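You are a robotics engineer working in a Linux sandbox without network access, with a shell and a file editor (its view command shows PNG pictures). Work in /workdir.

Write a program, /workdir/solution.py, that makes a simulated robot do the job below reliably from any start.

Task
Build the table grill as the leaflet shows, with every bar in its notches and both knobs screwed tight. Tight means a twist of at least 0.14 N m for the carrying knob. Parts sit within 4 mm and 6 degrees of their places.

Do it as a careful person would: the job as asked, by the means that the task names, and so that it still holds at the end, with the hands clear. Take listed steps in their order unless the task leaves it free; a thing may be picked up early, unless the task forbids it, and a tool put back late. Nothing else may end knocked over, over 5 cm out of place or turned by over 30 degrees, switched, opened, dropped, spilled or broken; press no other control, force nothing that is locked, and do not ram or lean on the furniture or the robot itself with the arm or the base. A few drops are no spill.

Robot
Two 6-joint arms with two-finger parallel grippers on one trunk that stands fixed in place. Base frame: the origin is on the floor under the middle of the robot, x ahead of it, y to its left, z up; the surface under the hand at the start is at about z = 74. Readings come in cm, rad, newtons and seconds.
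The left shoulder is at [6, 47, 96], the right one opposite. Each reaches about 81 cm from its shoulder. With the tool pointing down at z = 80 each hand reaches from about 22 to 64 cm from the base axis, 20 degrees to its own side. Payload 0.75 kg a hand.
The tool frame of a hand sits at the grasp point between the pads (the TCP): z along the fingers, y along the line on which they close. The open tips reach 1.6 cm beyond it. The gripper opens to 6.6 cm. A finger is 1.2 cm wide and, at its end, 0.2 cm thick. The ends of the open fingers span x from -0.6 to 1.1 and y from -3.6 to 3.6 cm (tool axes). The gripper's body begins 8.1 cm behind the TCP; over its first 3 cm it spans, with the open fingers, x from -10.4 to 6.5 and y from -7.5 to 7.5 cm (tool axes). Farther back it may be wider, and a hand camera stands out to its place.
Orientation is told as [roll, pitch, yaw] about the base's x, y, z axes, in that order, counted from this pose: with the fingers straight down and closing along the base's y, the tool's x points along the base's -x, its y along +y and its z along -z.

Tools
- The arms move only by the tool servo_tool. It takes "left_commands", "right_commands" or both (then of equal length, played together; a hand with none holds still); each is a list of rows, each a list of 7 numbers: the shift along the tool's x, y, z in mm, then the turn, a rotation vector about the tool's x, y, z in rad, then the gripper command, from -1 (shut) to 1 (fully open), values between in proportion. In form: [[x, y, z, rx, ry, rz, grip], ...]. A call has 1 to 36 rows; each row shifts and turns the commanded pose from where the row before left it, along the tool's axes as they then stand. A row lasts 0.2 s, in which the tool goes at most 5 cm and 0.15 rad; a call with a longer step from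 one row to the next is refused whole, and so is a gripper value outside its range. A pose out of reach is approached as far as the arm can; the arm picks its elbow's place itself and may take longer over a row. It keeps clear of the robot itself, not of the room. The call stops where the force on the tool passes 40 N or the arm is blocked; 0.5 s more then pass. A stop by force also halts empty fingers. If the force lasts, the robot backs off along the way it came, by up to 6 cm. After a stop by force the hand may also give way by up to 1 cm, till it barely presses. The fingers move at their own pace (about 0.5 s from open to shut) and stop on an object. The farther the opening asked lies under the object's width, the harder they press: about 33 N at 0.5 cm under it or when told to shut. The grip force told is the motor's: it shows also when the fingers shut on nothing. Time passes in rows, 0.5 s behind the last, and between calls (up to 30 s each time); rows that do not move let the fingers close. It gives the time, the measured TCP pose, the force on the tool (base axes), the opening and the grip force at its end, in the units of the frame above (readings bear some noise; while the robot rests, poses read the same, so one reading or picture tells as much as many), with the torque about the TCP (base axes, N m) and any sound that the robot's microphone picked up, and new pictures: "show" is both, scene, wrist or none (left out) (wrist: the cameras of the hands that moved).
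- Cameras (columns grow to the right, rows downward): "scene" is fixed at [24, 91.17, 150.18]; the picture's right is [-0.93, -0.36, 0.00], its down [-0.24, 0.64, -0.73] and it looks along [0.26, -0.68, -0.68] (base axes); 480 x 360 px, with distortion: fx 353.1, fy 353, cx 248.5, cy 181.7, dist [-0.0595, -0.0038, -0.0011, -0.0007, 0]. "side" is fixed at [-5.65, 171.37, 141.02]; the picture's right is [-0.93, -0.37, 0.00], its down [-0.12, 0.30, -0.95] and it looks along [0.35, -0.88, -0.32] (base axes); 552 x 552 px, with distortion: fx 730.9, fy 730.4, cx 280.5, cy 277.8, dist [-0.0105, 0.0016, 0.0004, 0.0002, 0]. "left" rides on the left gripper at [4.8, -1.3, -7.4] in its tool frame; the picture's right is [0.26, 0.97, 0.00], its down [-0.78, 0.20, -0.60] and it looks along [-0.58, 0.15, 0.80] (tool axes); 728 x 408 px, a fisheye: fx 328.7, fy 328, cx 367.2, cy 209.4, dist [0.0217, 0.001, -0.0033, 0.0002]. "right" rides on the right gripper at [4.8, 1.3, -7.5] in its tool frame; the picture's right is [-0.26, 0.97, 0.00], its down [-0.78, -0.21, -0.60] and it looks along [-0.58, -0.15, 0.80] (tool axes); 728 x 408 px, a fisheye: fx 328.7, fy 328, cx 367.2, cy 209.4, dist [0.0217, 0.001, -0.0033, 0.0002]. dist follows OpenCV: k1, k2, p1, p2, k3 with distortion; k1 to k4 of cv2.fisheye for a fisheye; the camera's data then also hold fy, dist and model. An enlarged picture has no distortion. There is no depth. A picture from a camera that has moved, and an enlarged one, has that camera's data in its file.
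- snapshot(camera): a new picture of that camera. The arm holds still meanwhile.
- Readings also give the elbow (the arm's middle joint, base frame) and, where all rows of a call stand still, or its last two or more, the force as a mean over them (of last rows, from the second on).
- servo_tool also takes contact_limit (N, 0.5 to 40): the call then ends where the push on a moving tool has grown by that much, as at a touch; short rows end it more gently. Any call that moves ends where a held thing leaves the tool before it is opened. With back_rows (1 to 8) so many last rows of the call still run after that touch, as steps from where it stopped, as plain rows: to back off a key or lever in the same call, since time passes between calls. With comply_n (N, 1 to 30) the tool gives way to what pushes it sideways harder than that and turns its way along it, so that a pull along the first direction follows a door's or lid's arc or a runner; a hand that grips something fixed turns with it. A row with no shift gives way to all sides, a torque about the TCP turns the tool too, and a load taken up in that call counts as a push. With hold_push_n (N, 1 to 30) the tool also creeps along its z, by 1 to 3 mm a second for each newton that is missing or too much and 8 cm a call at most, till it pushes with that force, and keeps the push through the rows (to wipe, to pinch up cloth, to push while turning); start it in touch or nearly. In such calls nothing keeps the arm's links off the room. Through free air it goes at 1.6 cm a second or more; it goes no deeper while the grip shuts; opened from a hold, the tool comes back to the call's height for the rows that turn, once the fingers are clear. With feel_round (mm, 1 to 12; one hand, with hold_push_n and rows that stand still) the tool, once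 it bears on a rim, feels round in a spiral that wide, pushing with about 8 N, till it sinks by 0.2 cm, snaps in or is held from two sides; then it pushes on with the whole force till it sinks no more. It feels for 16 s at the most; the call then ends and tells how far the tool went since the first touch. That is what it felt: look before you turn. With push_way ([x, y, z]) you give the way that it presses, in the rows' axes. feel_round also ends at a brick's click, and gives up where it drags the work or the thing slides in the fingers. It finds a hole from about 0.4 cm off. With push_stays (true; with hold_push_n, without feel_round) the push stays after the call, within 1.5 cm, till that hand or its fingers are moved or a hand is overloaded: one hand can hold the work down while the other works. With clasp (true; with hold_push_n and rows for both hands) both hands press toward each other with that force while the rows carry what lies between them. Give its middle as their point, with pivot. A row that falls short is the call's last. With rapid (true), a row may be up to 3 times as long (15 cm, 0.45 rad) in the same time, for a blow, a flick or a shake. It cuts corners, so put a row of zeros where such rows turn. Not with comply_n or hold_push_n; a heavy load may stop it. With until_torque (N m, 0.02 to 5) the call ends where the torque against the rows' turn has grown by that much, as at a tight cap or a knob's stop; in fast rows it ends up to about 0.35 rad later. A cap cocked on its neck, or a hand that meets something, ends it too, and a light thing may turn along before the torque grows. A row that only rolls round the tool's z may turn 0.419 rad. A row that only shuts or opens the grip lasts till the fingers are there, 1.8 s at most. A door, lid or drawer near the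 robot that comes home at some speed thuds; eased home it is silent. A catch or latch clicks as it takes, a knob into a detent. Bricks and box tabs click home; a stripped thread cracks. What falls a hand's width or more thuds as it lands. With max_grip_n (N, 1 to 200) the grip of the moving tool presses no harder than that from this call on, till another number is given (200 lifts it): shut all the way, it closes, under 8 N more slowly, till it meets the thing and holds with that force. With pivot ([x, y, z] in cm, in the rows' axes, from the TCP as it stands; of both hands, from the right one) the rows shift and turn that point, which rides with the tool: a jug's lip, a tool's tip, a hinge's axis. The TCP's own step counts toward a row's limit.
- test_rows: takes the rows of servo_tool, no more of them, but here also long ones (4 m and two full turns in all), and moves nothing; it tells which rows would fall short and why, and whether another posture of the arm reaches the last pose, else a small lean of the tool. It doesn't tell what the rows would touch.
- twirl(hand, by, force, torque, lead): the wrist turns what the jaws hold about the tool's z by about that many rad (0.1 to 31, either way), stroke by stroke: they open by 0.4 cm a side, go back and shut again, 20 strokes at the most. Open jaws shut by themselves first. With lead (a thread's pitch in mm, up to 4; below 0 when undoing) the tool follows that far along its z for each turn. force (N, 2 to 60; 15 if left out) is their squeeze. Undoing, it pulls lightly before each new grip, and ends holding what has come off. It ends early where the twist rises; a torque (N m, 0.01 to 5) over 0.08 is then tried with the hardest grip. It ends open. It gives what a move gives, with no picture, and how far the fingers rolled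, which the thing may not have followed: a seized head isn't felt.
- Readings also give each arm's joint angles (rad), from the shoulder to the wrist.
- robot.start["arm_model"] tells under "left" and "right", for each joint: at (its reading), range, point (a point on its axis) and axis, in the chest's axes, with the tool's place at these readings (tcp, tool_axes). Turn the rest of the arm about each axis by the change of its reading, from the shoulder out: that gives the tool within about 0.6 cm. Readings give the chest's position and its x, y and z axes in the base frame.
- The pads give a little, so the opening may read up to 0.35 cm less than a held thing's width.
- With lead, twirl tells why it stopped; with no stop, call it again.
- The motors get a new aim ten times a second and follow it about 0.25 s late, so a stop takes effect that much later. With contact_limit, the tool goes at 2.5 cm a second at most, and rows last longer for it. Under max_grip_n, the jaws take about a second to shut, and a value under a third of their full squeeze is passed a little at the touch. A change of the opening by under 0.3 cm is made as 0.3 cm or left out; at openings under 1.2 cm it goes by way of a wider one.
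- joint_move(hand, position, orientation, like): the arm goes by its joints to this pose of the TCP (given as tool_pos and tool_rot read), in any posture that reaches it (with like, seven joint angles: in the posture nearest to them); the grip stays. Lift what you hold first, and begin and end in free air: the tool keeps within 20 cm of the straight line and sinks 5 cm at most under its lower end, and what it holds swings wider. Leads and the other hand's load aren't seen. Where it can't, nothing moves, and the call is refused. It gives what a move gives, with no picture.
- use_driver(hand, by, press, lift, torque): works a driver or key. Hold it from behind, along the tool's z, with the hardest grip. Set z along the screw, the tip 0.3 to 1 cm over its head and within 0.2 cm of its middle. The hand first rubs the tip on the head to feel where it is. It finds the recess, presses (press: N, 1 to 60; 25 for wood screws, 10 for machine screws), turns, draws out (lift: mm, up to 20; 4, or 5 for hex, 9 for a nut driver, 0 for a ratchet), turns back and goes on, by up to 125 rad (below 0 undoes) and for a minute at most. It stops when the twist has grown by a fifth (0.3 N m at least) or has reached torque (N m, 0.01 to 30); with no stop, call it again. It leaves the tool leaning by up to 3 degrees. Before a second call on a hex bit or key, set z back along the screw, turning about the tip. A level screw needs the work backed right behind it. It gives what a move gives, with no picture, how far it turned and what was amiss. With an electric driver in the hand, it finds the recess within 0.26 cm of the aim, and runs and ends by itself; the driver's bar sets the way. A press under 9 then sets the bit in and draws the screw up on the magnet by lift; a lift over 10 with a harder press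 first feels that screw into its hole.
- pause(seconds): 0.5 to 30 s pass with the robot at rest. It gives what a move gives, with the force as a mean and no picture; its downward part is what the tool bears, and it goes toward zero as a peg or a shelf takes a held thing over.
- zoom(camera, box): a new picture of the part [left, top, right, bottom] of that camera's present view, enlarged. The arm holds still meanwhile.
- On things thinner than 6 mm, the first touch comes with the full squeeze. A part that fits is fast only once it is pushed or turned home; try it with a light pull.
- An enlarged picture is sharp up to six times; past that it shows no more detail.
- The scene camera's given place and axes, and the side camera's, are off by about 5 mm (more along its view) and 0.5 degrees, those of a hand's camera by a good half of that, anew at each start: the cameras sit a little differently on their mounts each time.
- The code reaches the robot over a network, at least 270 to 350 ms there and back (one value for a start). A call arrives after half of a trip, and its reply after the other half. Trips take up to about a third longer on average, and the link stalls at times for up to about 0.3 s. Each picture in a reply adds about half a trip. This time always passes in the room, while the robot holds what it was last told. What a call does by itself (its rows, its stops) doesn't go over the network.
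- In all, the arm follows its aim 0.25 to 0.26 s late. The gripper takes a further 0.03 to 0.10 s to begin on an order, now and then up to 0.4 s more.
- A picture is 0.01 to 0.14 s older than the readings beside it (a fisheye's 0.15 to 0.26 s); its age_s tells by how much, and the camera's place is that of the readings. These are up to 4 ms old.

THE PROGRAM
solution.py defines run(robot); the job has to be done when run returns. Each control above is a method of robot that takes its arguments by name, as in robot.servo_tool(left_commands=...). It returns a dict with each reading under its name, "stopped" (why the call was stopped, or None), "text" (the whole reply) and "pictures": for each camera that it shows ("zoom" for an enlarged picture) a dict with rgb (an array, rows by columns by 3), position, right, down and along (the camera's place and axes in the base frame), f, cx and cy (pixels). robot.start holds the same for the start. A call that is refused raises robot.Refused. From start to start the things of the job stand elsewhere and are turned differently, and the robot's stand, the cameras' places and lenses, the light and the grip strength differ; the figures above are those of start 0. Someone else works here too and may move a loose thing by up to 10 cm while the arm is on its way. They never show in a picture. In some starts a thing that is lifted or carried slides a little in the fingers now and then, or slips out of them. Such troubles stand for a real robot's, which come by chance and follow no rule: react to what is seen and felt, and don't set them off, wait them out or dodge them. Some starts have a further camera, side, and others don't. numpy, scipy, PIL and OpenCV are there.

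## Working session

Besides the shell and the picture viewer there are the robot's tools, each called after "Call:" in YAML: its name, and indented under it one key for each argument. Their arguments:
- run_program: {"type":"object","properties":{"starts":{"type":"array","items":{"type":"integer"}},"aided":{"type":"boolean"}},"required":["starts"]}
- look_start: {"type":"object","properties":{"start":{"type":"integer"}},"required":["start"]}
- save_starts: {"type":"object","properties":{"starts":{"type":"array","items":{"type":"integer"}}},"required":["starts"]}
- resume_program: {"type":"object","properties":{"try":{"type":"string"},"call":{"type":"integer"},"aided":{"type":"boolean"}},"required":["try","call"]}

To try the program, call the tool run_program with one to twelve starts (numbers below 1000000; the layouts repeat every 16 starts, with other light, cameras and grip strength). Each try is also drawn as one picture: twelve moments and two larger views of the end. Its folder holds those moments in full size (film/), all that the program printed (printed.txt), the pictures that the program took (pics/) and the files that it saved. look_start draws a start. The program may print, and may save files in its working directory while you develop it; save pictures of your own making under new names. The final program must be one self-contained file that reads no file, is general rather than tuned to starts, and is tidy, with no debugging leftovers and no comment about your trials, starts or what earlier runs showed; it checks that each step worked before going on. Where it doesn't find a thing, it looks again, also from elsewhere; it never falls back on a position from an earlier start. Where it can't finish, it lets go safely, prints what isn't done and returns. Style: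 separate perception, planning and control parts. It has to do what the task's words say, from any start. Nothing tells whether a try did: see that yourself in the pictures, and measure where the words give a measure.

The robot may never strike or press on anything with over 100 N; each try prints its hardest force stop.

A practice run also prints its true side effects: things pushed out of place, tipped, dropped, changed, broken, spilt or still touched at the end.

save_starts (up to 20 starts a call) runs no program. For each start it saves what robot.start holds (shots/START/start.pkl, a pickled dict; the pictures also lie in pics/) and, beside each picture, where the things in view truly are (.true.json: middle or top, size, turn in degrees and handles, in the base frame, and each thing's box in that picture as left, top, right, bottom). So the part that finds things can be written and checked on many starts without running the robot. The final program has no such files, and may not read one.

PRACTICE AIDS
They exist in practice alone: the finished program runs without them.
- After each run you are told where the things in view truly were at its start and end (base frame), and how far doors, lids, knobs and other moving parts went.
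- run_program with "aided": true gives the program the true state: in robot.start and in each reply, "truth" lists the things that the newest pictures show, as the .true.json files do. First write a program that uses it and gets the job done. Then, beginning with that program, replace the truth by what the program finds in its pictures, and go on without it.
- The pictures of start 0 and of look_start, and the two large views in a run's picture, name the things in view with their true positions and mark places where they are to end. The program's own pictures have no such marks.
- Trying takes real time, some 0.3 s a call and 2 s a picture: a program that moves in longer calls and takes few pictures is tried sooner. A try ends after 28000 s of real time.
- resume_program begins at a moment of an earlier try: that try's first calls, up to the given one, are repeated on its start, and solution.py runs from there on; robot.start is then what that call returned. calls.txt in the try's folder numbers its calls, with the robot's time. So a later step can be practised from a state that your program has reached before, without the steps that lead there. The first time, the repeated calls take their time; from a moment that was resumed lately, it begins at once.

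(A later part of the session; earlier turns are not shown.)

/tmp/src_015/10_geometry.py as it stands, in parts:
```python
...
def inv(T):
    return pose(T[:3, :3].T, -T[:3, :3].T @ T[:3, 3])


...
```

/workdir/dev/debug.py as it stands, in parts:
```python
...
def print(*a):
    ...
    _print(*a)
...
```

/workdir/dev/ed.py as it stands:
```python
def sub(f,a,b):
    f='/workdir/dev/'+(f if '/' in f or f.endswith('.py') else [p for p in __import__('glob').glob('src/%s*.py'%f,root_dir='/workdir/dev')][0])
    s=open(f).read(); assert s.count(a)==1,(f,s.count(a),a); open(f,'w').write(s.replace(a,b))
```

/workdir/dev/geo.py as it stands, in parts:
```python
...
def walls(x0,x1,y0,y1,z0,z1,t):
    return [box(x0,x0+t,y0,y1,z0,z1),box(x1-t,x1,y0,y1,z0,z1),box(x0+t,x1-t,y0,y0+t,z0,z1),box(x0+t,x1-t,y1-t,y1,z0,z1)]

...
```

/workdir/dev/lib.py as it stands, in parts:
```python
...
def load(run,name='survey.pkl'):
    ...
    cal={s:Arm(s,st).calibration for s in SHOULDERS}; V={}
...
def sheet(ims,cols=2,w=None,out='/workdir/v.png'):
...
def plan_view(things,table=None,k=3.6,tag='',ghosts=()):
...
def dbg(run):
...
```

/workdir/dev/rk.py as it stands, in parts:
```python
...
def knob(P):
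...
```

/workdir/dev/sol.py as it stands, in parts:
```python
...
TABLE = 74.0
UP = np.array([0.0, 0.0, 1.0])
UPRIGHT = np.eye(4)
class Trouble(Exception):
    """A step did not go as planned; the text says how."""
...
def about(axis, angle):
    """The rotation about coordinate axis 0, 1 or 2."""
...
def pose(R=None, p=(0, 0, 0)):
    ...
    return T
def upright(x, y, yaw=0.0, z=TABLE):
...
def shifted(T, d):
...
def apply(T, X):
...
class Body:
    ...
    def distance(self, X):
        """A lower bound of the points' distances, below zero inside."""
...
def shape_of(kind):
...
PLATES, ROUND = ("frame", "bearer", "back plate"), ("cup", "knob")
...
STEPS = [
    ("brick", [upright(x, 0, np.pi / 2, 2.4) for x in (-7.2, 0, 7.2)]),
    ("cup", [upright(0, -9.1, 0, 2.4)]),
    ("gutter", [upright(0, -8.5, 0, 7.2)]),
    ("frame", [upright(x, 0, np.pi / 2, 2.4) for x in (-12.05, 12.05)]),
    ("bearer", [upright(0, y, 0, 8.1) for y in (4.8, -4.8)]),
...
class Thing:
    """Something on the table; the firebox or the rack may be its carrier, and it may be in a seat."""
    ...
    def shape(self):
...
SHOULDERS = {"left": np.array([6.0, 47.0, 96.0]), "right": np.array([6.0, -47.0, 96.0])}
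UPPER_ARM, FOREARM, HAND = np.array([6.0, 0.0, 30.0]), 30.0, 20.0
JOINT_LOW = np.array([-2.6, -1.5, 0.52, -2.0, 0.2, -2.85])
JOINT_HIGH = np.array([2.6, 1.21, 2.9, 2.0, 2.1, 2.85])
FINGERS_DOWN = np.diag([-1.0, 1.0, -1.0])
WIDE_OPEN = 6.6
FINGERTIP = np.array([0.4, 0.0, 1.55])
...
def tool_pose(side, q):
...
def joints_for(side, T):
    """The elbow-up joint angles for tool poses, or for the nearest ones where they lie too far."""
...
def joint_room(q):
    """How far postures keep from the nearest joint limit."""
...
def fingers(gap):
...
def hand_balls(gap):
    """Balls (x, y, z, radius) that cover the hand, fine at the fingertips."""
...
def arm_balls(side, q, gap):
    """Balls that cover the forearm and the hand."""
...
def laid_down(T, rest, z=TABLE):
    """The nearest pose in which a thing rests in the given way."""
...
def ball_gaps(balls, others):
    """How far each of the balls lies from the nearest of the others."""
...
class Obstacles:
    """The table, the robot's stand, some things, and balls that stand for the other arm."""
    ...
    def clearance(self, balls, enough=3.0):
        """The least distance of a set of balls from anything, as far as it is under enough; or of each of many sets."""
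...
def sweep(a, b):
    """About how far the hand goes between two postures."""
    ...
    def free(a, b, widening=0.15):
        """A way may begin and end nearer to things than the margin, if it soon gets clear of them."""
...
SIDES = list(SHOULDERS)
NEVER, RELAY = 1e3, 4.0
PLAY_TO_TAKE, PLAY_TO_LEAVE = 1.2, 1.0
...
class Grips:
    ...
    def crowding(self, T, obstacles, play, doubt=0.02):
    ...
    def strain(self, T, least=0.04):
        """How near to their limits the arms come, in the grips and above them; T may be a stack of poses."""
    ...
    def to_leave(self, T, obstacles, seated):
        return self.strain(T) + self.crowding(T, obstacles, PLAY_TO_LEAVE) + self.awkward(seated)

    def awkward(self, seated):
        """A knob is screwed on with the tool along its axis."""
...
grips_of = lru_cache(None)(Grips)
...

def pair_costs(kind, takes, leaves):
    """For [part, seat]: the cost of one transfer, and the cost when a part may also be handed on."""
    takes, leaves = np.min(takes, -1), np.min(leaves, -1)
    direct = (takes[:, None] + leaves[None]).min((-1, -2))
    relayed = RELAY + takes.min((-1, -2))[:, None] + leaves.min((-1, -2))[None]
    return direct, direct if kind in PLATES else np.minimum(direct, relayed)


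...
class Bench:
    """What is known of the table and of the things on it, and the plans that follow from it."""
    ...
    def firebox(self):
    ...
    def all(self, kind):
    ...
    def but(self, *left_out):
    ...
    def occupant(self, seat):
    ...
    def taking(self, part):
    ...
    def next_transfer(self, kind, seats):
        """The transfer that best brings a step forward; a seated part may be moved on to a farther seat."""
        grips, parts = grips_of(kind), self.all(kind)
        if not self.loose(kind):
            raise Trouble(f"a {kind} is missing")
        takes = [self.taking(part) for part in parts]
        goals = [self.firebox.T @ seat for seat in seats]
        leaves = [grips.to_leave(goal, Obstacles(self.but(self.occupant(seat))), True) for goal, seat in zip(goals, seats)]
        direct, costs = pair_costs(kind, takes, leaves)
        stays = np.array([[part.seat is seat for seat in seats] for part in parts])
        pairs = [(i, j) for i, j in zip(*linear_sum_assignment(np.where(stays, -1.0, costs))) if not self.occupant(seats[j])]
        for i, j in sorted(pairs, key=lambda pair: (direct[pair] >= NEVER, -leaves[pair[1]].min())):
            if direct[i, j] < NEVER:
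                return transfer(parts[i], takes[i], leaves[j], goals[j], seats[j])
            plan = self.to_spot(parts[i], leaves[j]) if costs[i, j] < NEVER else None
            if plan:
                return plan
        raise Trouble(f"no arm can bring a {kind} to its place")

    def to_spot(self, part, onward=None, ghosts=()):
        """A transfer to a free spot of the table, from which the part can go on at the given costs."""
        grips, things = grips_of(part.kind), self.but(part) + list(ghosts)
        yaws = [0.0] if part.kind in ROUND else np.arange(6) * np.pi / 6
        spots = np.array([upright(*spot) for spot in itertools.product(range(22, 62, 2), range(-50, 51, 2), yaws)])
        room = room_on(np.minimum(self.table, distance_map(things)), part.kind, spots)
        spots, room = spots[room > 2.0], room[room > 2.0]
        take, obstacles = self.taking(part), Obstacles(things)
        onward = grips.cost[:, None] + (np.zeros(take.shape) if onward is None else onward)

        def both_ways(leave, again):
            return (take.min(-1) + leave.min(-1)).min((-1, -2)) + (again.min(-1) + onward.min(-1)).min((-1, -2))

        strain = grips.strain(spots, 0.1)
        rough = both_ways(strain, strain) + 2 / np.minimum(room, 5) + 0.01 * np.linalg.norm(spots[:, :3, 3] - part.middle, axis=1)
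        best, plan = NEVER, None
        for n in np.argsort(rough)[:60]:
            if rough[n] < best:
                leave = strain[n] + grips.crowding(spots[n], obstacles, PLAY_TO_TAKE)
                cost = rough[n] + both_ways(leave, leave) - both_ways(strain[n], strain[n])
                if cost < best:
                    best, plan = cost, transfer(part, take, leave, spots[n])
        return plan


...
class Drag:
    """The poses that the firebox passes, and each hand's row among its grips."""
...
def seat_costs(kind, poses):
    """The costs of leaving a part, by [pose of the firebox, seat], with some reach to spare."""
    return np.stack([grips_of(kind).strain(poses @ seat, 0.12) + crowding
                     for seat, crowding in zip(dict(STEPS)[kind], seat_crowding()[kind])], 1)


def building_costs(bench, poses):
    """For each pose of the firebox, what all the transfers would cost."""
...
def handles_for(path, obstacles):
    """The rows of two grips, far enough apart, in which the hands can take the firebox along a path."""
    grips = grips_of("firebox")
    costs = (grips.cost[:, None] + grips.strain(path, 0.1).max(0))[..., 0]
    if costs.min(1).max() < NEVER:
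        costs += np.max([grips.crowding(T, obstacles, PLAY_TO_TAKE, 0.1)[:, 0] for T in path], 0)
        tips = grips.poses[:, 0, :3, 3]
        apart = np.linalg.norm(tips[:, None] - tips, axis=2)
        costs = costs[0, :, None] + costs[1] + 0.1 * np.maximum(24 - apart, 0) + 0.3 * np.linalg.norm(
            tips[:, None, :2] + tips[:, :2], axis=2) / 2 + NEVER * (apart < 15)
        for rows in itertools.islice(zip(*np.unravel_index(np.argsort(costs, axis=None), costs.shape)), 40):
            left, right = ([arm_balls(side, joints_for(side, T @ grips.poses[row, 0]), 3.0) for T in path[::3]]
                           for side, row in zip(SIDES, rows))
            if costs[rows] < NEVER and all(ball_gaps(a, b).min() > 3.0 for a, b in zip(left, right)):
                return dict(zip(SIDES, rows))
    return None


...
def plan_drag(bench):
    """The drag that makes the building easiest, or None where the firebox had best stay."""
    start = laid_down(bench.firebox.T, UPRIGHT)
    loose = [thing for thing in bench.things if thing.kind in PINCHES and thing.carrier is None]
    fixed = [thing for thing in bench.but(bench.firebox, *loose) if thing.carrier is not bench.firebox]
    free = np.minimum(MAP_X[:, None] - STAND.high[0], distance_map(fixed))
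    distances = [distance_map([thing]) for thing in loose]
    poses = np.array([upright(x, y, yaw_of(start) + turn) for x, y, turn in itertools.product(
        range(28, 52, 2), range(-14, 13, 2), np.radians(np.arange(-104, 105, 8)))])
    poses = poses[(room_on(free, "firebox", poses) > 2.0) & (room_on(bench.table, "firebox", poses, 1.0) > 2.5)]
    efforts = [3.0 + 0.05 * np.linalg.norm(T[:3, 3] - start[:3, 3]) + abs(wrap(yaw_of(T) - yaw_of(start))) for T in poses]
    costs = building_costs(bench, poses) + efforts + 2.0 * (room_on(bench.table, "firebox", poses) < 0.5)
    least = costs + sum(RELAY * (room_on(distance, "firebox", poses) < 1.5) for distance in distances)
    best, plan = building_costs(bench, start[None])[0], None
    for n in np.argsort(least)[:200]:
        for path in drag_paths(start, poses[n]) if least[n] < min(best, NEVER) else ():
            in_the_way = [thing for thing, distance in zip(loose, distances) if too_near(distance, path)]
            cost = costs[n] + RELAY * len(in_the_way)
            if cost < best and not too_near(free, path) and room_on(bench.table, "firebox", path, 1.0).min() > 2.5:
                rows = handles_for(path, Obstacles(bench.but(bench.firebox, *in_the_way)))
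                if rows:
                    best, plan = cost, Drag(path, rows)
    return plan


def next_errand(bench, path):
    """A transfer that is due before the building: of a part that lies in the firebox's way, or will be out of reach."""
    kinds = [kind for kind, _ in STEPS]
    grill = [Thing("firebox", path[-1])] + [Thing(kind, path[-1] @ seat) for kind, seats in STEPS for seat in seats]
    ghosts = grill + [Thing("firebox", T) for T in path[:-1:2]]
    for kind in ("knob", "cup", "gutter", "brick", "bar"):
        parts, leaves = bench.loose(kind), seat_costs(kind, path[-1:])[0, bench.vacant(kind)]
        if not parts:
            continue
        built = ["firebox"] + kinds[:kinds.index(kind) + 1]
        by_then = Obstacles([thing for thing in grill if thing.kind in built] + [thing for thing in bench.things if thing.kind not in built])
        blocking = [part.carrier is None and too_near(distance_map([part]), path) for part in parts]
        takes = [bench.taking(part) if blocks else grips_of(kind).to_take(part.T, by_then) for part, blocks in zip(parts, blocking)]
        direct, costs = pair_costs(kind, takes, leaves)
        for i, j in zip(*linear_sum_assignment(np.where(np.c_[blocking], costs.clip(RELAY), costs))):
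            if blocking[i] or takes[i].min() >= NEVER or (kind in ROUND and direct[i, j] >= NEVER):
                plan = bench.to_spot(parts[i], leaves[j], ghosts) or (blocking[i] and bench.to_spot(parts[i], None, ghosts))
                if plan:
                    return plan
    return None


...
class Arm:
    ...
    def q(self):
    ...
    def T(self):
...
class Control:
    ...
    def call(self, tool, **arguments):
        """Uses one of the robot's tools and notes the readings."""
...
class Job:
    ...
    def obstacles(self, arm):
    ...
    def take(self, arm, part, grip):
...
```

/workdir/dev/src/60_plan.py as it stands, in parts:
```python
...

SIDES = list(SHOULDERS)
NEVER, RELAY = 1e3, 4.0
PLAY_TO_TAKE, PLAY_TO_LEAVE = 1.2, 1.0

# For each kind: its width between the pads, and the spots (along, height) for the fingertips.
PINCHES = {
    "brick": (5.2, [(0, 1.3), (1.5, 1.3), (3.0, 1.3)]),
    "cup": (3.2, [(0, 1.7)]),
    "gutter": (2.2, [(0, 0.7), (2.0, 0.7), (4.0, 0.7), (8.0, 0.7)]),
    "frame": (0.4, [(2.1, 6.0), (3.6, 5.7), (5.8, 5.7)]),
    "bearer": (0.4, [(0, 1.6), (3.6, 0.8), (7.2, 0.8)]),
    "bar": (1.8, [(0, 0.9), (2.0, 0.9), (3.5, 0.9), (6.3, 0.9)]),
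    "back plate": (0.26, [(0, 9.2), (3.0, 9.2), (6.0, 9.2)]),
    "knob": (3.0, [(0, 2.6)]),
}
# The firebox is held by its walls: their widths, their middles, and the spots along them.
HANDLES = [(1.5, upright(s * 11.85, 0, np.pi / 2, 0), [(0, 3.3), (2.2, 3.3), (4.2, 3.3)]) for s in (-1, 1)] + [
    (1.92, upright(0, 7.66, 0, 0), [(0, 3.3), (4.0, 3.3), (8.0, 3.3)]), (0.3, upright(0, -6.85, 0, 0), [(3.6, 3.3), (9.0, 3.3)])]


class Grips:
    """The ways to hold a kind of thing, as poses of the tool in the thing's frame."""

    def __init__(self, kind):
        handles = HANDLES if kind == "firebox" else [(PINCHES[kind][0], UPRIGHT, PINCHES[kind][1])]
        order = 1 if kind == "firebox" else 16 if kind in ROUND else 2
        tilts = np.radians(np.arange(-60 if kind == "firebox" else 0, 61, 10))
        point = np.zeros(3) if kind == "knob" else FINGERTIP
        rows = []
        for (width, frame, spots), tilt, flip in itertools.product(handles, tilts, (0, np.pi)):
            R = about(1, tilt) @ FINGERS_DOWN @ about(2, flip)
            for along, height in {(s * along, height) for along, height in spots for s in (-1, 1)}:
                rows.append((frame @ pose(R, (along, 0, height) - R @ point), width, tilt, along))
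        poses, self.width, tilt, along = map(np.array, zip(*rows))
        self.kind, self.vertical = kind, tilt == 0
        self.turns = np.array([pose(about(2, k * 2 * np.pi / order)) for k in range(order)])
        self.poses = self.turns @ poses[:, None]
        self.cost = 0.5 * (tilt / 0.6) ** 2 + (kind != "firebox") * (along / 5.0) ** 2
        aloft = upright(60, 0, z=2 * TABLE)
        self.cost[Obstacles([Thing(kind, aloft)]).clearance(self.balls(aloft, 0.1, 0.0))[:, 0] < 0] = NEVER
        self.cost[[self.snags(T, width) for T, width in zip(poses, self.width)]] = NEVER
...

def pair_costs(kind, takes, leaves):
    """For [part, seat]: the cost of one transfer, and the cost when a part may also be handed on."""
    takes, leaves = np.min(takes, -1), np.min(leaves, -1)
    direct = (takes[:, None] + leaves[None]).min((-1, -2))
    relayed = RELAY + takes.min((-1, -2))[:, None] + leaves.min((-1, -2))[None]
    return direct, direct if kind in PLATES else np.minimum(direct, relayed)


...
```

```bash
cd /workdir/runs; for f in 01[4-9]_* 02*; do [ -f $f/log.txt ] && awk -v f=$f '/== /{last=$0; n++} /REPLY/{print f, substr($0,1,150), "<<", substr(last,1,70), "n="n}' $f/log.txt; done | cut -c1-260
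```

```text
015_start3  449s #208 REPLY servo_tool stopped in row 4 (right hand): the held thing left the tool; the commanded pose is now the measured one None <<  420s #198 == cup right from [ 23.06 -12.75] to seat [ 0.  -9.1] tilt  n=7
018_start17 1291s #625 REPLY servo_tool stopped in row 9 (left hand): the force on the tool passed its limit at 42 N (the readings are from after the stop); the c << 1185s #573 == bar left from [41.47 13.11] to seat [-9.  0.] tilt 30 ti n=20
018_start3  722s #341 REPLY servo_tool stopped in row 7 (right hand): the held thing left the tool; the commanded pose is now the measured one None <<  697s #330 == bearer right from [ 39.68 -27.27] to seat [0.  4.8] tilt n=11
018_start3 2206s #899 REPLY twirl the twist at the wrist rose to the torque asked for None << 2076s #871 == knob left from [36.53 11.87] to seat [-12.05   0.  ] til n=28
018_start3 2552s #1016 REPLY twirl the grip shut on nothing None << 2421s #991 == knob right from [ 40.05 -12.1 ] to seat [12.05  0.  ] ti n=30
018_start3 2946s #1157 REPLY twirl the twist at the wrist rose to the torque asked for None << 2828s #1134 == knob right from [ 39.97 -11.93] to seat [12.05  0.  ] t n=33
018_start31  142s #57 REPLY servo_tool stopped in row 29 (right hand): the held thing left the tool; the commanded pose is now the measured one None <<   94s #46 == knob right from [27.8  -7.53] to spot [ 44. -50.] tilt 0  n=1
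018_start31  330s #134 REPLY servo_tool stopped in row 1 (right hand): the force on the tool passed its limit at 40 N (the readings are from after the stop); the  <<  272s #111 == drag [44.25  2.48] 2 -> [32.  0.] -86 n=4
018_start31 1597s #721 REPLY servo_tool stopped in row 6 (left hand): the force on the tool passed its limit at 47 N (the readings are from after the stop); the c << 1501s #683 == recover n=21
018_start31 1739s #777 REPLY servo_tool stopped in row 6 (left hand): the held thing left the tool; the commanded pose is now the measured one None << 1679s #763 == bar left from [30.96 30.65] to seat [1.8 0. ] tilt 10 ti n=23
018_start31 1842s #818 REPLY servo_tool stopped in row 7 (left hand): the force on the tool passed its limit at 43 N (the readings are from after the stop); the c << 1804s #812 == bar left from [31.79 30.09] to seat [1.8 0. ] tilt 20 ti n=25
018_start31 1960s #867 REPLY servo_tool stopped in row 7 (left hand): the force on the tool passed its limit at 45 N (the readings are from after the stop); the c << 1908s #853 == bar left from [31.84 30.13] to seat [1.8 0. ] tilt 10 ti n=27
018_start31 2080s #915 REPLY servo_tool stopped in row 8 (left hand): the held thing left the tool; the commanded pose is now the measured one None << 2029s #903 == bar left from [46.3  34.91] to seat [1.8 0. ] tilt 0 tip n=29
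019_start3 1452s #32 REPLY servo_tool stopped in row 5 (right hand): the torque grew by the amount asked; the commanded pose is now the measured one None << 1384s #0 == knob right from [ 28.79 -21.09] to seat [12.05  0.  ] tilt n=1
021_start33  523s #229 REPLY servo_tool stopped in row 7 (right hand): the held thing left the tool; the commanded pose is now the measured one None <<  487s #215 == cup right from [ 21.91 -27.08] to seat [ 0.  -9.1] tilt  n=7
021_start33  670s #290 REPLY servo_tool stopped in row 6 (right hand): the held thing left the tool; the commanded pose is now the measured one None <<  631s #280 == cup right from [ 23.17 -22.06] to seat [ 0.  -9.1] tilt  n=9
021_start34  517s #235 REPLY servo_tool stopped in row 7 (left hand): the held thing left the tool; the commanded pose is now the measured one None <<  489s #223 == brick left from [35.09 30.62] to seat [0. 0.] tilt 10 ti n=8
021_start34 1208s #576 REPLY servo_tool stopped in row 6 (left hand): the held thing left the tool; the commanded pose is now the measured one None << 1187s #565 == bar left from [54.53 11.77] to seat [5.4 0. ] tilt 20 ti n=18
021_start41  672s #327 REPLY servo_tool stopped in row 2 (right hand): the force on the tool passed its limit at 48 N (the readings are from after the stop); the  <<  632s #305 == frame right from [ 53.35 -27.76] to seat [-12.05   0.  ] n=10
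021_start43  814s #375 REPLY servo_tool stopped in row 6 (right hand): the force on the tool passed its limit at 44 N (the readings are from after the stop); the  <<  783s #360 == frame right from [ 51.92 -36.46] to seat [12.05  0.  ] t n=12
021_start43  960s #433 REPLY servo_tool stopped in row 4 (right hand): the force on the tool passed its limit at 51 N (the readings are from after the stop); the  <<  926s #425 == frame right from [ 52.03 -37.39] to seat [12.05  0.  ] t n=14
022_start51 1227s #605 REPLY servo_tool stopped in row 6 (right hand): the held thing left the tool; the commanded pose is now the measured one None << 1200s #594 == bar right from [55.65 -7.76] to seat [9. 0.] tilt 30 tip n=19
022_start56  860s #414 REPLY servo_tool stopped in row 6 (left hand): the held thing left the tool; the commanded pose is now the measured one None <<  828s #400 == bar left from [65.41 37.19] to seat [9. 0.] tilt 20 tip  n=13
022_start56 1127s #538 REPLY servo_tool stopped in row 7 (left hand): the held thing left the tool; the commanded pose is now the measured one None << 1103s #527 == bar left from [50.58 16.66] to seat [1.8 0. ] tilt 30 ti n=17
022_start61  784s #384 REPLY servo_tool stopped in row 8 (right hand): the held thing left the tool; the commanded pose is now the measured one None <<  763s #373 == bearer right from [ 56.96 -36.77] to seat [0.  4.8] tilt n=12
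```

```bash
cd /workdir/dev; export OMP_NUM_THREADS=1; cp -r src src_bak3; cat > t.py <<'E'
from lib import *
ims=[]
for run in ('022_start58','022_start62','022_start63','022_start56'):
    D=dbg(run); th=[Thing(k,T) for k,T,s in D['pics'][-1]['things']]
    S=pickle.load(open(sorted(glob.glob(f'/workdir/runs/{run}/state*.pkl'),key=lambda f:int(f.split('state')[1][:-4]))[-1],'rb'))
    ims.append(plan_view(th,S['table'],k=4.2,tag=run))
sheet(ims,2)
E
python3 t.py; grep -h "== \|!!" ../runs/022_start63/log.txt | cut -c1-130 | (head -8; echo ...; tail -12)
```

```text
  96s #46 == knob right from [27.64 -7.52] to spot [ 44. -50.] tilt 10 tip [-0.66  0.    1.14]
 168s #67 == cup right from [27.61  2.23] to spot [ 28. -28.] tilt 10 tip [0.  0.  1.7]
 219s #87 == drag [44.29  2.53] 2 -> [36. -6.] -14
 270s #112 == drag [36.08 -5.96] -12 -> [38.  0.] -84
 338s #139 == drag [37.83  0.02] -83 -> [34. -2.] -91
 386s #164 == brick left from [50.83 54.26] to seat [-7.2  0. ] tilt 0 tip [0.  0.  1.3]
 448s #195 == brick left from [27.11 45.46] to seat [7.2 0. ] tilt 20 tip [3.  0.  1.3]
 526s #230 == brick left from [28.73 18.26] to seat [0. 0.] tilt 10 tip [0.  0.  1.3]
...
```

View /workdir/v.png

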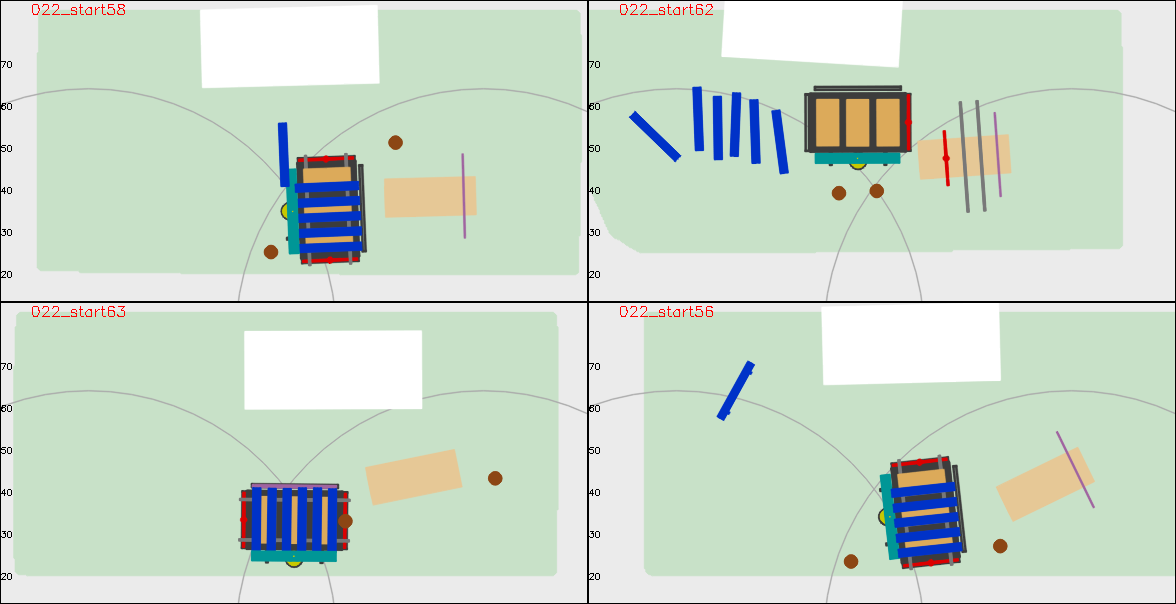

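```bash
cd /workdir/dev; export OMP_NUM_THREADS=1; cat >> lib.py <<'E'
def state(run,n=None):
    f=sorted(glob.glob(f'/workdir/runs/{run}/state*.pkl'),key=lambda f:int(f.split('state')[1][:-4]))
    S=pickle.load(open(f[n] if n is not None and n<1 else f'/workdir/runs/{run}/state{n}.pkl','rb'))
    for t,s in zip(S['things'],S['seats']): t.seat=STEPS[s[0][0]][1][s[0][1]] if s else None
    return S['arms'],Bench(S['things'],S['table'])
E
cat > t.py <<'E'
from lib import *
import sol
arms,b=state('022_start62',0)
print([(t.kind,t.T[:2,3].round(1)) for t in b.things])
g=grips_of('firebox'); F=laid_down(b.firebox.T,UPRIGHT)
obs=Obstacles(b.but(b.firebox))
for doubt in (0.02,0.05,0.1):
    c=(g.cost[:,None]+g.strain(F[None],0.1).max(0))[...,0]+g.crowding(F,obs,PLAY_TO_TAKE,doubt)[:,0]
    for a in (0,1): print(doubt,SIDES[a],[(g.poses[r,0,:3,3].round(1).tolist(),int(np.degrees(np.arccos(-g.poses[r,0,2,2]))),round(c[a,r],1)) for r in np.argsort(c[a])[:12] if c[a,r]<NEVER])
print(building_costs(b,F[None]))
E
python3 t.py
```

```text
[('firebox', array([57.1,  3.7])), ('leaflet', array([71.9, 15.2])), ('rack', array([ 48.1, -12.9])), ('frame', array([ 48.1, -12.9])), ('frame', array([ 48.4, -17.2])), ('bearer', array([ 48.7, -21.5])), ('bearer', array([ 49. , -25.5])), ('back plate', array([ 49.3, -29.5])), ('brick', array([37.8, 36.1])), ('brick', array([38. , 54.5])), ('brick', array([34.3, 22.6])), ('cup', array([ 33.2, -14.8])), ('bar', array([52.4, 22.4])), ('bar', array([55.6, 37.3])), ('bar', array([54.9, 28.6])), ('bar', array([53.6, 52.1])), ('bar', array([57.8, 41.9])), ('bar', array([56.5, 33. ])), ('knob', array([40.1,  8.4])), ('knob', array([40.7, -0.6])), ('gutter', array([ 64.1, -42.4]))]
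0.02 left [([-11.8, -4.9, 4.8], 10, np.float64(0.6)), ([-9.7, -6.8, 4.8], 10, np.float64(0.6)), ([-11.8, -4.1, 4.9], 10, np.float64(0.6)), ([-8.9, -6.8, 4.9], 10, np.float64(0.6)), ([-11.8, -5.1, 4.6], 19, np.float64(0.6)), ([-11.8, -2.9, 4.8], 10, np.float64(0.6)), ([-11.8, -4.4, 4.9], 19, np.float64(0.6)), ([-9.4, -6.8, 4.8], 0, np.float64(0.6)), ([-9.9, -6.8, 4.6], 19, np.float64(0.7)), ([-11.8, -3.1, 4.6], 19, np.float64(0.7)), ([-9.2, -6.8, 4.9], 19, np.float64(0.7)), ([-11.8, -2.1, 4.9], 10, np.float64(0.7))]
0.02 right [([9.7, -6.8, 4.8], 10, np.float64(1.2)), ([11.8, -3.1, 4.6], 19, np.float64(1.4)), ([11.8, -2.4, 4.9], 19, np.float64(1.4)), ([11.8, -4.9, 4.8], 10, np.float64(1.5)), ([11.8, -4.1, 4.9], 10, np.float64(1.5)), ([11.8, -0.4, 4.8], 29, np.float64(1.8)), ([11.8, -0.9, 4.6], 19, np.float64(1.9)), ([11.8, -1.1, 4.4], 29, np.float64(1.9)), ([11.8, -0.2, 4.9], 19, np.float64(2.4)), ([11.8, 1.1, 4.4], 29, np.float64(2.6)), ([11.8, 2.9, 4.2], 40, np.float64(3.0)), ([11.8, 3.5, 4.7], 40, np.float64(3.2))]
0.05 left [([-11.8, -4.9, 4.8], 10, np.float64(0.6)), ([-9.7, -6.8, 4.8], 10, np.float64(0.6)), ([-11.8, -4.1, 4.9], 10, np.float64(0.6)), ([-8.9, -6.8, 4.9], 10, np.float64(0.6)), ([-11.8, -5.1, 4.6], 19, np.float64(0.6)), ([-11.8, -2.9, 4.8], 10, np.float64(0.6)), ([-11.8, -4.4, 4.9], 19, np.float64(0.6)), ([-9.4, -6.8, 4.8], 0, np.float64(0.6)), ([-9.9, -6.8, 4.6], 19, np.float64(0.7)), ([-11.8, -3.1, 4.6], 19, np.float64(0.7)), ([-9.2, -6.8, 4.9], 19, np.float64(0.7)), ([-11.8, -2.1, 4.9], 10, np.float64(0.7))]
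0.05 right [([9.7, -6.8, 4.8], 10, np.float64(1.5)), ([11.8, -4.1, 4.9], 10, np.float64(1.9)), ([11.8, -2.4, 4.9], 19, np.float64(2.2))]
0.1 left [([-11.8, -4.9, 4.8], 10, np.float64(0.6)), ([-9.7, -6.8, 4.8], 10, np.float64(0.6)), ([-11.8, -4.1, 4.9], 10, np.float64(0.6)), ([-8.9, -6.8, 4.9], 10, np.float64(0.6)), ([-11.8, -5.1, 4.6], 19, np.float64(0.6)), ([-11.8, -2.9, 4.8], 10, np.float64(0.6)), ([-11.8, -4.4, 4.9], 19, np.float64(0.6)), ([-9.4, -6.8, 4.8], 0, np.float64(0.6)), ([-9.9, -6.8, 4.6], 19, np.float64(0.7)), ([-11.8, -3.1, 4.6], 19, np.float64(0.7)), ([-9.2, -6.8, 4.9], 19, np.float64(0.7)), ([-11.8, -2.1, 4.9], 10, np.float64(0.7))]
0.1 right []
[1002.08]
```

```bash
cd /workdir/dev; export OMP_NUM_THREADS=1; cat > t.py <<'E'
from lib import *
D=dbg('022_start52')
n=0
for m in D['moves']:
    if m['side']=='left' and m['call']>=440 and n<5:
        n+=1; print(m['call'],'before',m['before'],'read',m['read'],'u',m['u'], tool_pose('left',m['read'])[:3,3], tool_pose('left',m['u'])[:3,3])
# how far do reading and command lie apart, normally; and how near to the waist axis does the wrist come
E=[];Rr=[]
for run in sorted(glob.glob('/workdir/runs/02[12]_*')):
    if 'start52' in run: continue
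    for m in dbg(os.path.basename(run))['moves']:
        E.append(np.linalg.norm((tool_pose(m['side'],m['read'])-tool_pose(m['side'],m['u']))[:3,3])); q=m['goal']; Rr.append(6*np.cos(q[1])+30*np.sin(q[1])+30*np.sin(q[1]+q[2]))
print(np.percentile(E,[50,90,99,99.9,100]),np.percentile(Rr,[0,.1,1,10]))
E
python3 t.py
```

```text
440 before [-1.32  0.66  1.31  0.53  0.81 -0.71] read [-0.52 -0.07  0.26 -0.98  1.2  -2.11] u [-0.45  1.07  0.95 -1.63  1.22 -2.28] [ 16.83  22.93 160.85] [54.46  2.61 90.16]
474 before [-0.51 -0.08  0.29 -0.99  1.19 -2.1 ] read [-0.34 -0.04  0.38 -0.56  1.43  0.28] u [-0.45  1.39  1.33 -0.95  1.74  1.5 ] [ 32.22  26.63 151.59] [26.91 19.25 66.3 ]
505 before [-0.34 -0.04  0.38 -0.56  1.43  0.28] read [-0.34 -0.02  0.28 -0.54  1.48  0.24] u [-0.23  1.6   2.03 -0.29  1.    0.29] [ 30.87  27.32 152.6 ] [ 1.52 43.08 60.65]
509 before [-0.25 -0.06  0.27 -0.68  1.47  0.28] read [-0.53 -0.16  2.08 -0.77  0.85 -0.89] u [-0.15  1.64  2.92 -0.69  0.57 -0.61] [ 33.64  18.66 101.77] [-12.9   42.87  89.12]
511 before [-0.53 -0.16  2.08 -0.77  0.85 -0.89] read [-0.42  0.58  0.57 -0.37  2.19  0.39] u [-0.02  2.37  1.71  0.23  1.77  0.82] [ 44.1   23.56 111.6 ] [-9.56 51.87 70.28]
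[0.68 2.12 3.34 4.64 5.45] [14.08 21.13 24.   31.82]
```

```bash
cd /workdir/dev; cat > e.py <<'E'
from ed import sub
# --- singular postures, shortest detours, guard
sub('20','''    """How far postures keep from the nearest joint limit."""
    return np.minimum(q - JOINT_LOW, JOINT_HIGH - q).min(-1)
''','''    """How far postures keep from the nearest joint limit, and from having the wrist over the waist."""
    outward = UPPER_ARM[0] * np.cos(q[..., 1]) + UPPER_ARM[2] * np.sin(q[..., 1]) + FOREARM * np.sin(q[..., 1] + q[..., 2])
    return np.minimum(np.minimum(q - JOINT_LOW, JOINT_HIGH - q).min(-1), outward / FOREARM - 0.45)
''')
sub('50','''    rng = np.random.default_rng(0)
    for attempt in range(150):
        up, down = pairs[rng.integers(len(pairs))]
        via = (up[-1] + down[-1]) / 2 + rng.normal(size=6) * [0.3, 0.3, 0.3, 0.3, 0.3, 0.6] * (0.5 + attempt / 75) - [0, 0.3, 0, 0, 0, 0]
        if joint_room(via) > 0 and room(*via) > margin and free(up[-1], via) and free(via, down[-1]):
            return up + [via] + down[::-1]
    return None
''','''    rng, detours = np.random.default_rng(0), []
    for spread in np.linspace(0.2, 0.8, 600):
        up, down = pairs[rng.integers(len(pairs))]
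        via = (up[-1] + down[-1]) / 2 + spread * rng.normal([0, -0.5, 0, 0, 0, 0], [1, 1, 1, 1, 1, 2])
        if joint_room(via) > 0.05:
            detours.append((up, via, down))
    for up, via, down in sorted(detours, key=lambda detour: way_length([*detour[0], detour[1], *detour[2][::-1]])):
        if room(*via) > margin and free(up[-1], via) and free(via, down[-1]):
            return up + [via] + down[::-1]
    return None
''')
sub('50','''def route(''','''def way_length(way):
    return sum(sweep(a, b) for a, b in zip(way, way[1:]))


def route(''')
sub('70','''        rows, before = [], [arm.command for arm in arms]
''','''        rows, aims, before = [], [], [arm.command for arm in arms]
''')
sub('70','''            before = after
''','''            aims += list(np.swapaxes(poses, 0, 1)[1:, :, :3, 3])
            before = after
''')
sub('70','''            stopped = self.call("servo_tool", **lists, **options)["stopped"]
            if stopped:
''','''            stopped = self.call("servo_tool", **lists, **options)["stopped"]
            if max(np.linalg.norm(arm.T[:3, 3] - aim) for arm, aim in zip(arms, aims[:first + 36][-1])) > 12:
                stopped = stopped or "it did not follow"
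            if stopped:
''')
# --- width of the grip is kept with the arm
sub('70','''        self.held, self.hold = None, None
''','''        self.held, self.hold, self.width = None, None, WIDE_OPEN
''')
sub('70','''    def grips(self, kind):
        """Whether the shut fingers stand as far apart as such a part is wide."""
        width = PINCHES[kind][0]
        return max(width - 0.45, width / 2) < self.gap < width + 0.3
''','''    @property
    def grips(self):
        """Whether the shut fingers stand as far apart as what they reached for is wide."""
        return max(self.width - 0.45, self.width / 2) < self.gap < self.width + 0.3
''')
E
python3 e.py
python3 - <<'E'
s=open('/workdir/dev/src/60_plan.py').read()
a=s.index('SIDES = list'); b=s.index('def pair_costs')
new='''SIDES = list(SHOULDERS)
NEVER, RELAY = 1e3, 4.0
PLAY_TO_TAKE, PLAY_TO_LEAVE = 1.2, 1.0


def flank(z):
    """The frame of a handle that the hand comes at from the side, at this height of the part."""
    return pose(about(0, -np.pi / 2), (0, 0, z))


# Where things are pinched: the width between the pads, a frame whose y lies across them and whose
# z points to the hand, and the spots (along x, along z) for the fingertips.  The firebox is held
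# by its walls.  Handles that do not face upward serve for parts that have fallen over.
HANDLES = {
    "firebox": [(1.5, upright(s * 11.85, 0, np.pi / 2, 0), [(0, 3.3), (2.2, 3.3), (4.2, 3.3)]) for s in (-1, 1)] + [
        (1.92, upright(0, 7.66, 0, 0), [(0, 3.3), (4.0, 3.3), (8.0, 3.3)]), (0.3, upright(0, -6.85, 0, 0), [(3.6, 3.3), (9.0, 3.3)])],
    "brick": [(5.2, UPRIGHT, [(0, 1.3), (1.5, 1.3), (3.0, 1.3)]), (2.6, flank(1.3), [(3.5, 1.2)])],
    "cup": [(3.2, UPRIGHT, [(0, 1.7)])],
    "gutter": [(2.2, UPRIGHT, [(0, 0.7), (2.0, 0.7), (4.0, 0.7), (8.0, 0.7)]), (1.7, flank(0.85), [(9.7, -0.4)])],
    "frame": [(0.4, UPRIGHT, [(2.1, 6.0), (3.6, 5.7), (5.8, 5.7)])],
    "bearer": [(0.4, UPRIGHT, [(0, 1.6), (3.6, 0.8), (7.2, 0.8)]), (2.4, flank(1.2), [(0, 0.0), (3.6, 0.0), (7.2, 0.0)])],
    "bar": [(1.8, UPRIGHT, [(0, 0.9), (2.0, 0.9), (3.5, 0.9), (6.3, 0.9)]), (1.9, flank(0.95), [(5.43, -0.2)]),
            (1.8, pose(about(0, np.pi)), [(3.5, -1.6)])],
    "back plate": [(0.26, UPRIGHT, [(0, 9.2), (3.0, 9.2), (6.0, 9.2)])],
    "knob": [(3.0, UPRIGHT, [(0, 2.6)])],
}


class Grips:
    """The ways to hold a kind of thing, as poses of the tool in the thing's frame."""

    def __init__(self, kind):
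        order = 1 if kind == "firebox" else 16 if kind in ROUND else 2
        point = np.zeros(3) if kind == "knob" else FINGERTIP
        rows = []
        for (width, frame, spots), tilt, flip in itertools.product(HANDLES[kind], np.radians(np.arange(-60, 61, 10)), (0, np.pi)):
            R, facing = about(1, tilt) @ FINGERS_DOWN @ about(2, flip), frame[:3, 2]
            if tilt >= 0 or kind == "firebox" or abs(facing[1]) > 0.5:
                for along, height in {(s * along, height) for along, height in spots for s in (-1, 1)}:
                    rows.append((frame @ pose(R, (along, 0, height) - R @ point), facing, width, tilt, along))
        poses, facing, self.width, tilt, along = map(np.array, zip(*rows))
        self.kind, self.vertical, self.from_above = kind, tilt == 0, facing[:, 2] > 0.5
        self.turns = np.array([pose(about(2, k * 2 * np.pi / order)) for k in range(order)])
        self.poses = self.turns @ poses[:, None]
        self.cost = 0.5 * (tilt / 0.6) ** 2 + (kind != "firebox") * (along / 5.0) ** 2
        aloft = upright(60, 0, z=2 * TABLE)
        self.cost[Obstacles([Thing(kind, aloft)]).clearance(self.balls(aloft, 0.1, 0.0))[:, 0] < 0] = NEVER
        self.cost[[self.snags(*row) for row in zip(poses, facing, self.width)]] = NEVER
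        # As a last resort the hand leans sideways, and the part turns with it as the fingers shut.
        middle = pose(None, shape_of(kind).centre)
        self.leans = [(25 * abs(angle), middle @ pose(about(0, angle)) @ inv(middle))
                      for angle in ((0, -0.22, 0.22, -0.44, 0.44) if kind in ("brick", "gutter", "bar") else (0,))]

    def snags(self, T, facing, width):
        """Whether the fingers would catch on the thing itself, on their way down or as they shut."""
        points = shape_of(self.kind).points
        above = np.concatenate([points - lift * facing for lift in np.arange(0.0, 4.0, 0.7)])
        return any(fingers(round(width + play, 1)).distance(apply(inv(T), X)).min() < 0 for play, X in ((0.1, points), (0.6, above)))

    def balls(self, T, play, doubt):
        """The open hand in every grip on a thing at T, swollen by the doubt far from the fingertips."""
        balls = np.array([hand_balls(round(width + play, 1)) for width in self.width])[:, None]
        tools = T @ self.poses
        X = balls[..., :3] @ tools[..., :3, :3].swapaxes(-1, -2) + tools[..., None, :3, 3]
        radii = balls[..., 3:] + doubt * (FINGERTIP[2] - balls[..., 2:3])
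        return np.concatenate([X, np.broadcast_to(radii, X.shape[:-1] + (1,))], -1)

    def crowding(self, T, obstacles, play, doubt=0.02):
        """How near the hand comes to other things in the grips that it can come down on."""
        balls = self.balls(T, play, doubt)
        room, level = np.zeros(balls.shape[:2]), np.abs(T[2] @ self.poses[..., 1, None])[..., 0] < 0.5
        level &= (T[2] @ self.poses[..., 2, None])[..., 0] < -0.4
        if level.any():
            room[level] = obstacles.clearance(balls[level], 1.2)
        return np.where(room > 0.1, 0.15 / np.maximum(room, 0.1), NEVER)

    def strain(self, T, least=0.04):
        """How near to their limits the arms come, in the grips and above them; T may be a stack of poses."""
        tools = T[..., None, None, :, :] @ self.poses
        room = np.stack([np.minimum(*(joint_room(joints_for(side, shifted(tools, lift * UP))) for lift in (0, 4.5)))
                         for side in SIDES], -3)
        return np.where(room > least, 0.15 / np.maximum(room, least), NEVER)

    def to_take(self, T, obstacles):
        """The last axis of these costs runs through the symmetries once for each lean."""
        return np.concatenate([extra + self.cost[:, None] + self.strain(T @ lean) + self.crowding(T @ lean, obstacles, PLAY_TO_TAKE)
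                               for extra, lean in self.leans], -1)

    def to_seat(self, costs):
        """A knob may be set on at a slant, but one of the arms has to turn it with the tool along its axis."""
        if self.kind == "knob":
            return costs + 2.0 * ~self.vertical[:, None] + costs[..., self.vertical, :].min((-1, -2, -3), keepdims=True)
        return costs


grips_of = lru_cache(None)(Grips)


# ======================================================================================
# Planning: which part goes where
# ======================================================================================

@dataclass
class Transfer:
    """One arm takes a part in a grip and brings it, turned by a symmetry, to a goal.

    The goal is a seat, a spot on the table, or a place in the air where an onward transfer begins.
    """
    part: Thing
    side: str
    row: int
    grip: np.ndarray
    lean: np.ndarray
    origin: np.ndarray
    goal: np.ndarray
    turn: np.ndarray
    seat: np.ndarray = None
    onward: "Transfer" = None
    setbacks: int = 0

    @property
    def width(self):
        return grips_of(self.part.kind).width[self.row]


def transfer(part, take, leave, goal, seat=None):
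    """The best transfer for the given costs of taking and of leaving."""
    grips = grips_of(part.kind)
    arm, row = np.unravel_index((take.min(-1) + leave.min(-1)).argmin(), take.shape[:2])
    (lean, first), last = divmod(take[arm, row].argmin(), len(grips.turns)), leave[arm, row].argmin()
    turn = grips.turns[last] @ inv(grips.turns[first])
    return Transfer(part, SIDES[arm], row, grips.poses[row, first], grips.leans[lean][1], part.T, goal, turn, seat)


'''
open('/workdir/dev/src/60_plan.py','w').write(s[:a]+new+s[b:])
E
grep -n "PINCHES\|awkward\|to_leave\|\.grips(" src/*.py debug.py dry.py
```

```text
src/60_plan.py:219:        plan = transfer(knob, self.taking(knob) + grips_of("knob").awkward(True), self.taking(knob), knob.T)
src/60_plan.py:229:        leaves = [grips.to_leave(goal, Obstacles(self.but(self.occupant(seat))), True) for goal, seat in zip(goals, seats)]
src/62_drag.py:24:                       + grips.awkward(True) for part in new]
src/62_drag.py:82:    loose = [thing for thing in bench.things if thing.kind in PINCHES and thing.carrier is None]
src/80_job.py:147:        self.reach_for(arm, part, grip, PINCHES[part.kind][0])
src/80_job.py:150:        if not arm.grips(part.kind):
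src/80_job.py:159:        self.control.set_fingers({arm.side: PINCHES[part.kind][0] + PLAY_TO_LEAVE})
src/80_job.py:252:        self.control.set_fingers({arm.side: PINCHES["knob"][0] + PLAY_TO_TAKE})
src/80_job.py:271:        self.reach_for(arm, knob, grip, PINCHES["knob"][0])
src/80_job.py:277:                knob.tight = arm.grips("knob") and self.control.twist_tight(arm, TIGHT)
src/80_job.py:282:            if not arm.grips("knob"):
src/80_job.py:366:            if arm.held and not arm.grips(arm.held.kind):
```

```bash
cd /workdir/dev; cat > e.py <<'E'
from ed import sub
sub('60','''        plan = transfer(knob, self.taking(knob) + grips_of("knob").awkward(True), self.taking(knob), knob.T)
        return plan.side, plan.grip
''','''        costs = self.taking(knob) + NEVER * ~grips_of("knob").vertical[:, None]
        if costs.min() >= NEVER:
            raise Trouble("no arm can turn a knob")
        plan = transfer(knob, costs, costs, knob.T)
        return plan.side, plan.grip
''')
sub('60','''        leaves = [grips.to_leave(goal, Obstacles(self.but(self.occupant(seat))), True) for goal, seat in zip(goals, seats)]
''','''        leaves = [grips.to_seat(grips.strain(goal) + grips.crowding(goal, Obstacles(self.but(self.occupant(seat))), PLAY_TO_LEAVE))
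                  for goal, seat in zip(goals, seats)]
''')
sub('60','''            plan = self.to_spot(parts[i], leaves[j]) if costs[i, j] < NEVER else None
            if plan:
                return plan
        raise Trouble(f"no arm can bring a {kind} to its place")

    def to_spot(self, part, onward=None, ghosts=()):
        """A transfer to a free spot of the table, from which the part can go on at the given costs."""
''','''            plan = self.to_spot(parts[i], takes[i], leaves[j]) if costs[i, j] < NEVER else None
            plan = plan or self.hand_to_hand(parts[i], takes[i], leaves[j])
            if plan:
                return plan
        raise Trouble(f"no arm can bring a {kind} to its place")

    def hand_to_hand(self, part, take, onward):
        """One arm holds the part upright in the air; the other takes it over and stands it on the table."""
        grips = grips_of(part.kind)
        places = np.array([upright(*place) for place in itertools.product(
            range(26, 48, 4), range(-15, 16, 5), np.arange(8) * np.pi / 8, (98, 104, 110))])
        strain = grips.strain(places, 0.15)
        receiving = (strain + grips.cost[:, None])[:, ::-1, grips.from_above].min((-1, -2))
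        costs = take.min(-1)[..., None] + strain + receiving[..., None, None]
        options = []
        for n, arm, row, last in cheapest(costs, 60):
            balls = arm_balls(SIDES[arm], joints_for(SIDES[arm], places[n] @ grips.poses[row, last]), grips.width[row] + 2.0)
            if Obstacles(self.but(part)).clearance(balls) > 2.5:
                again = grips.to_take(places[n], Obstacles(self.but(part), balls + [0, 0, 0, 1.0]))
                again[arm] = NEVER
                options.append((take[arm, row].min() + strain[n, arm, row, last] + again.min(), n, (arm, row, last), again))
        for cost, n, giving, again in sorted(options, key=lambda option: option[0])[:5]:
            leave = np.full(strain.shape[1:], NEVER)
            leave[giving] = 0
            plan = transfer(part, take, leave, places[n])
            plan.onward = self.to_spot(part, again, onward) or self.to_spot(part, again)
            if cost < NEVER and plan.onward:
                plan.onward.origin = plan.onward.goal
                return plan
        return None

    def to_spot(self, part, take, onward=None, ghosts=()):
        """A transfer to a free spot of the table, from which the part can go on at the given costs."""
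''')
sub('60','''        take, obstacles = self.taking(part), Obstacles(things)
''','''        obstacles = Obstacles(things)
''')
sub('60','''        strain = grips.strain(spots, 0.1)
''','''        strain = grips.strain(spots, 0.1) + NEVER * ~grips.from_above[:, None]
''')
sub('60','''def pair_costs(''','''def cheapest(costs, count):
    """The indices of the lowest of the costs that can be met."""
    return [index for index in zip(*np.unravel_index(np.argsort(costs, axis=None)[:count], costs.shape)) if costs[index] < NEVER]


def pair_costs(''')
sub('62','''PLAY_TO_LEAVE)
                       + grips.awkward(True) for part in new]''','''PLAY_TO_LEAVE)
                       for part in new]''')
sub('62','''    return np.stack([grips_of(kind).strain(poses @ seat, 0.12) + crowding
''','''    return np.stack([grips_of(kind).to_seat(grips_of(kind).strain(poses @ seat, 0.12) + crowding)
''')
sub('62','thing.kind in PINCHES and','thing.kind in dict(STEPS) and')
sub('62','''                plan = bench.to_spot(parts[i], leaves[j], ghosts) or (blocking[i] and bench.to_spot(parts[i], None, ghosts))
''','''                take = bench.taking(parts[i])
                plan = bench.to_spot(parts[i], take, leaves[j], ghosts) or (blocking[i] and bench.to_spot(parts[i], take, None, ghosts))
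''')
sub('62','''    """The rows of two grips, far enough apart, in which the hands can take the firebox along a path."""''',
'''    """The cost and the rows of two grips, far enough apart, in which the hands can take the firebox along a path."""''')
sub('62','''        costs += np.max([grips.crowding(T, obstacles, PLAY_TO_TAKE, 0.1)[:, 0] for T in path], 0)
''','''        for doubt, most in ((0.03, NEVER), (0.1, 5.0)):
            costs += np.max([grips.crowding(T, obstacles, PLAY_TO_TAKE, doubt)[:, 0] for T in path], 0).clip(0, most)
''')
sub('62','''        for rows in itertools.islice(zip(*np.unravel_index(np.argsort(costs, axis=None), costs.shape)), 40):
''','''        for rows in cheapest(costs, 40):
''')
sub('62','''            if costs[rows] < NEVER and all(ball_gaps(a, b).min() > 3.0 for a, b in zip(left, right)):
                return dict(zip(SIDES, rows))
    return None
''','''            if all(ball_gaps(a, b).min() > 3.0 for a, b in zip(left, right)):
                return costs[rows], dict(zip(SIDES, rows))
    return NEVER, None
''')
sub('62','''                rows = handles_for(path, Obstacles(bench.but(bench.firebox, *in_the_way)))
                if rows:
                    best, plan = cost, Drag(path, rows)
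''','''                handling, rows = handles_for(path, Obstacles(bench.but(bench.firebox, *in_the_way)))
                if rows and cost + 0.3 * handling < best:
                    best, plan = cost + 0.3 * handling, Drag(path, rows)
''')
sub('62','efforts = [3.0 +','efforts = [2.0 +')
E
python3 e.py; grep -n "def reach_for" -A48 src/80_job.py | head -5
```

```text
131:    def reach_for(self, arm, thing, grip, width):
132-        """Measures a thing from close by and sets the open fingers round it."""
133-        T = thing.T @ grip
134-        self.make_room(arm, [joints_for(arm.side, shifted(T, up * UP)) for up in (0, 10)])
135-        self.go(arm, lookout(arm.side, T, self.obstacles(arm)))
```

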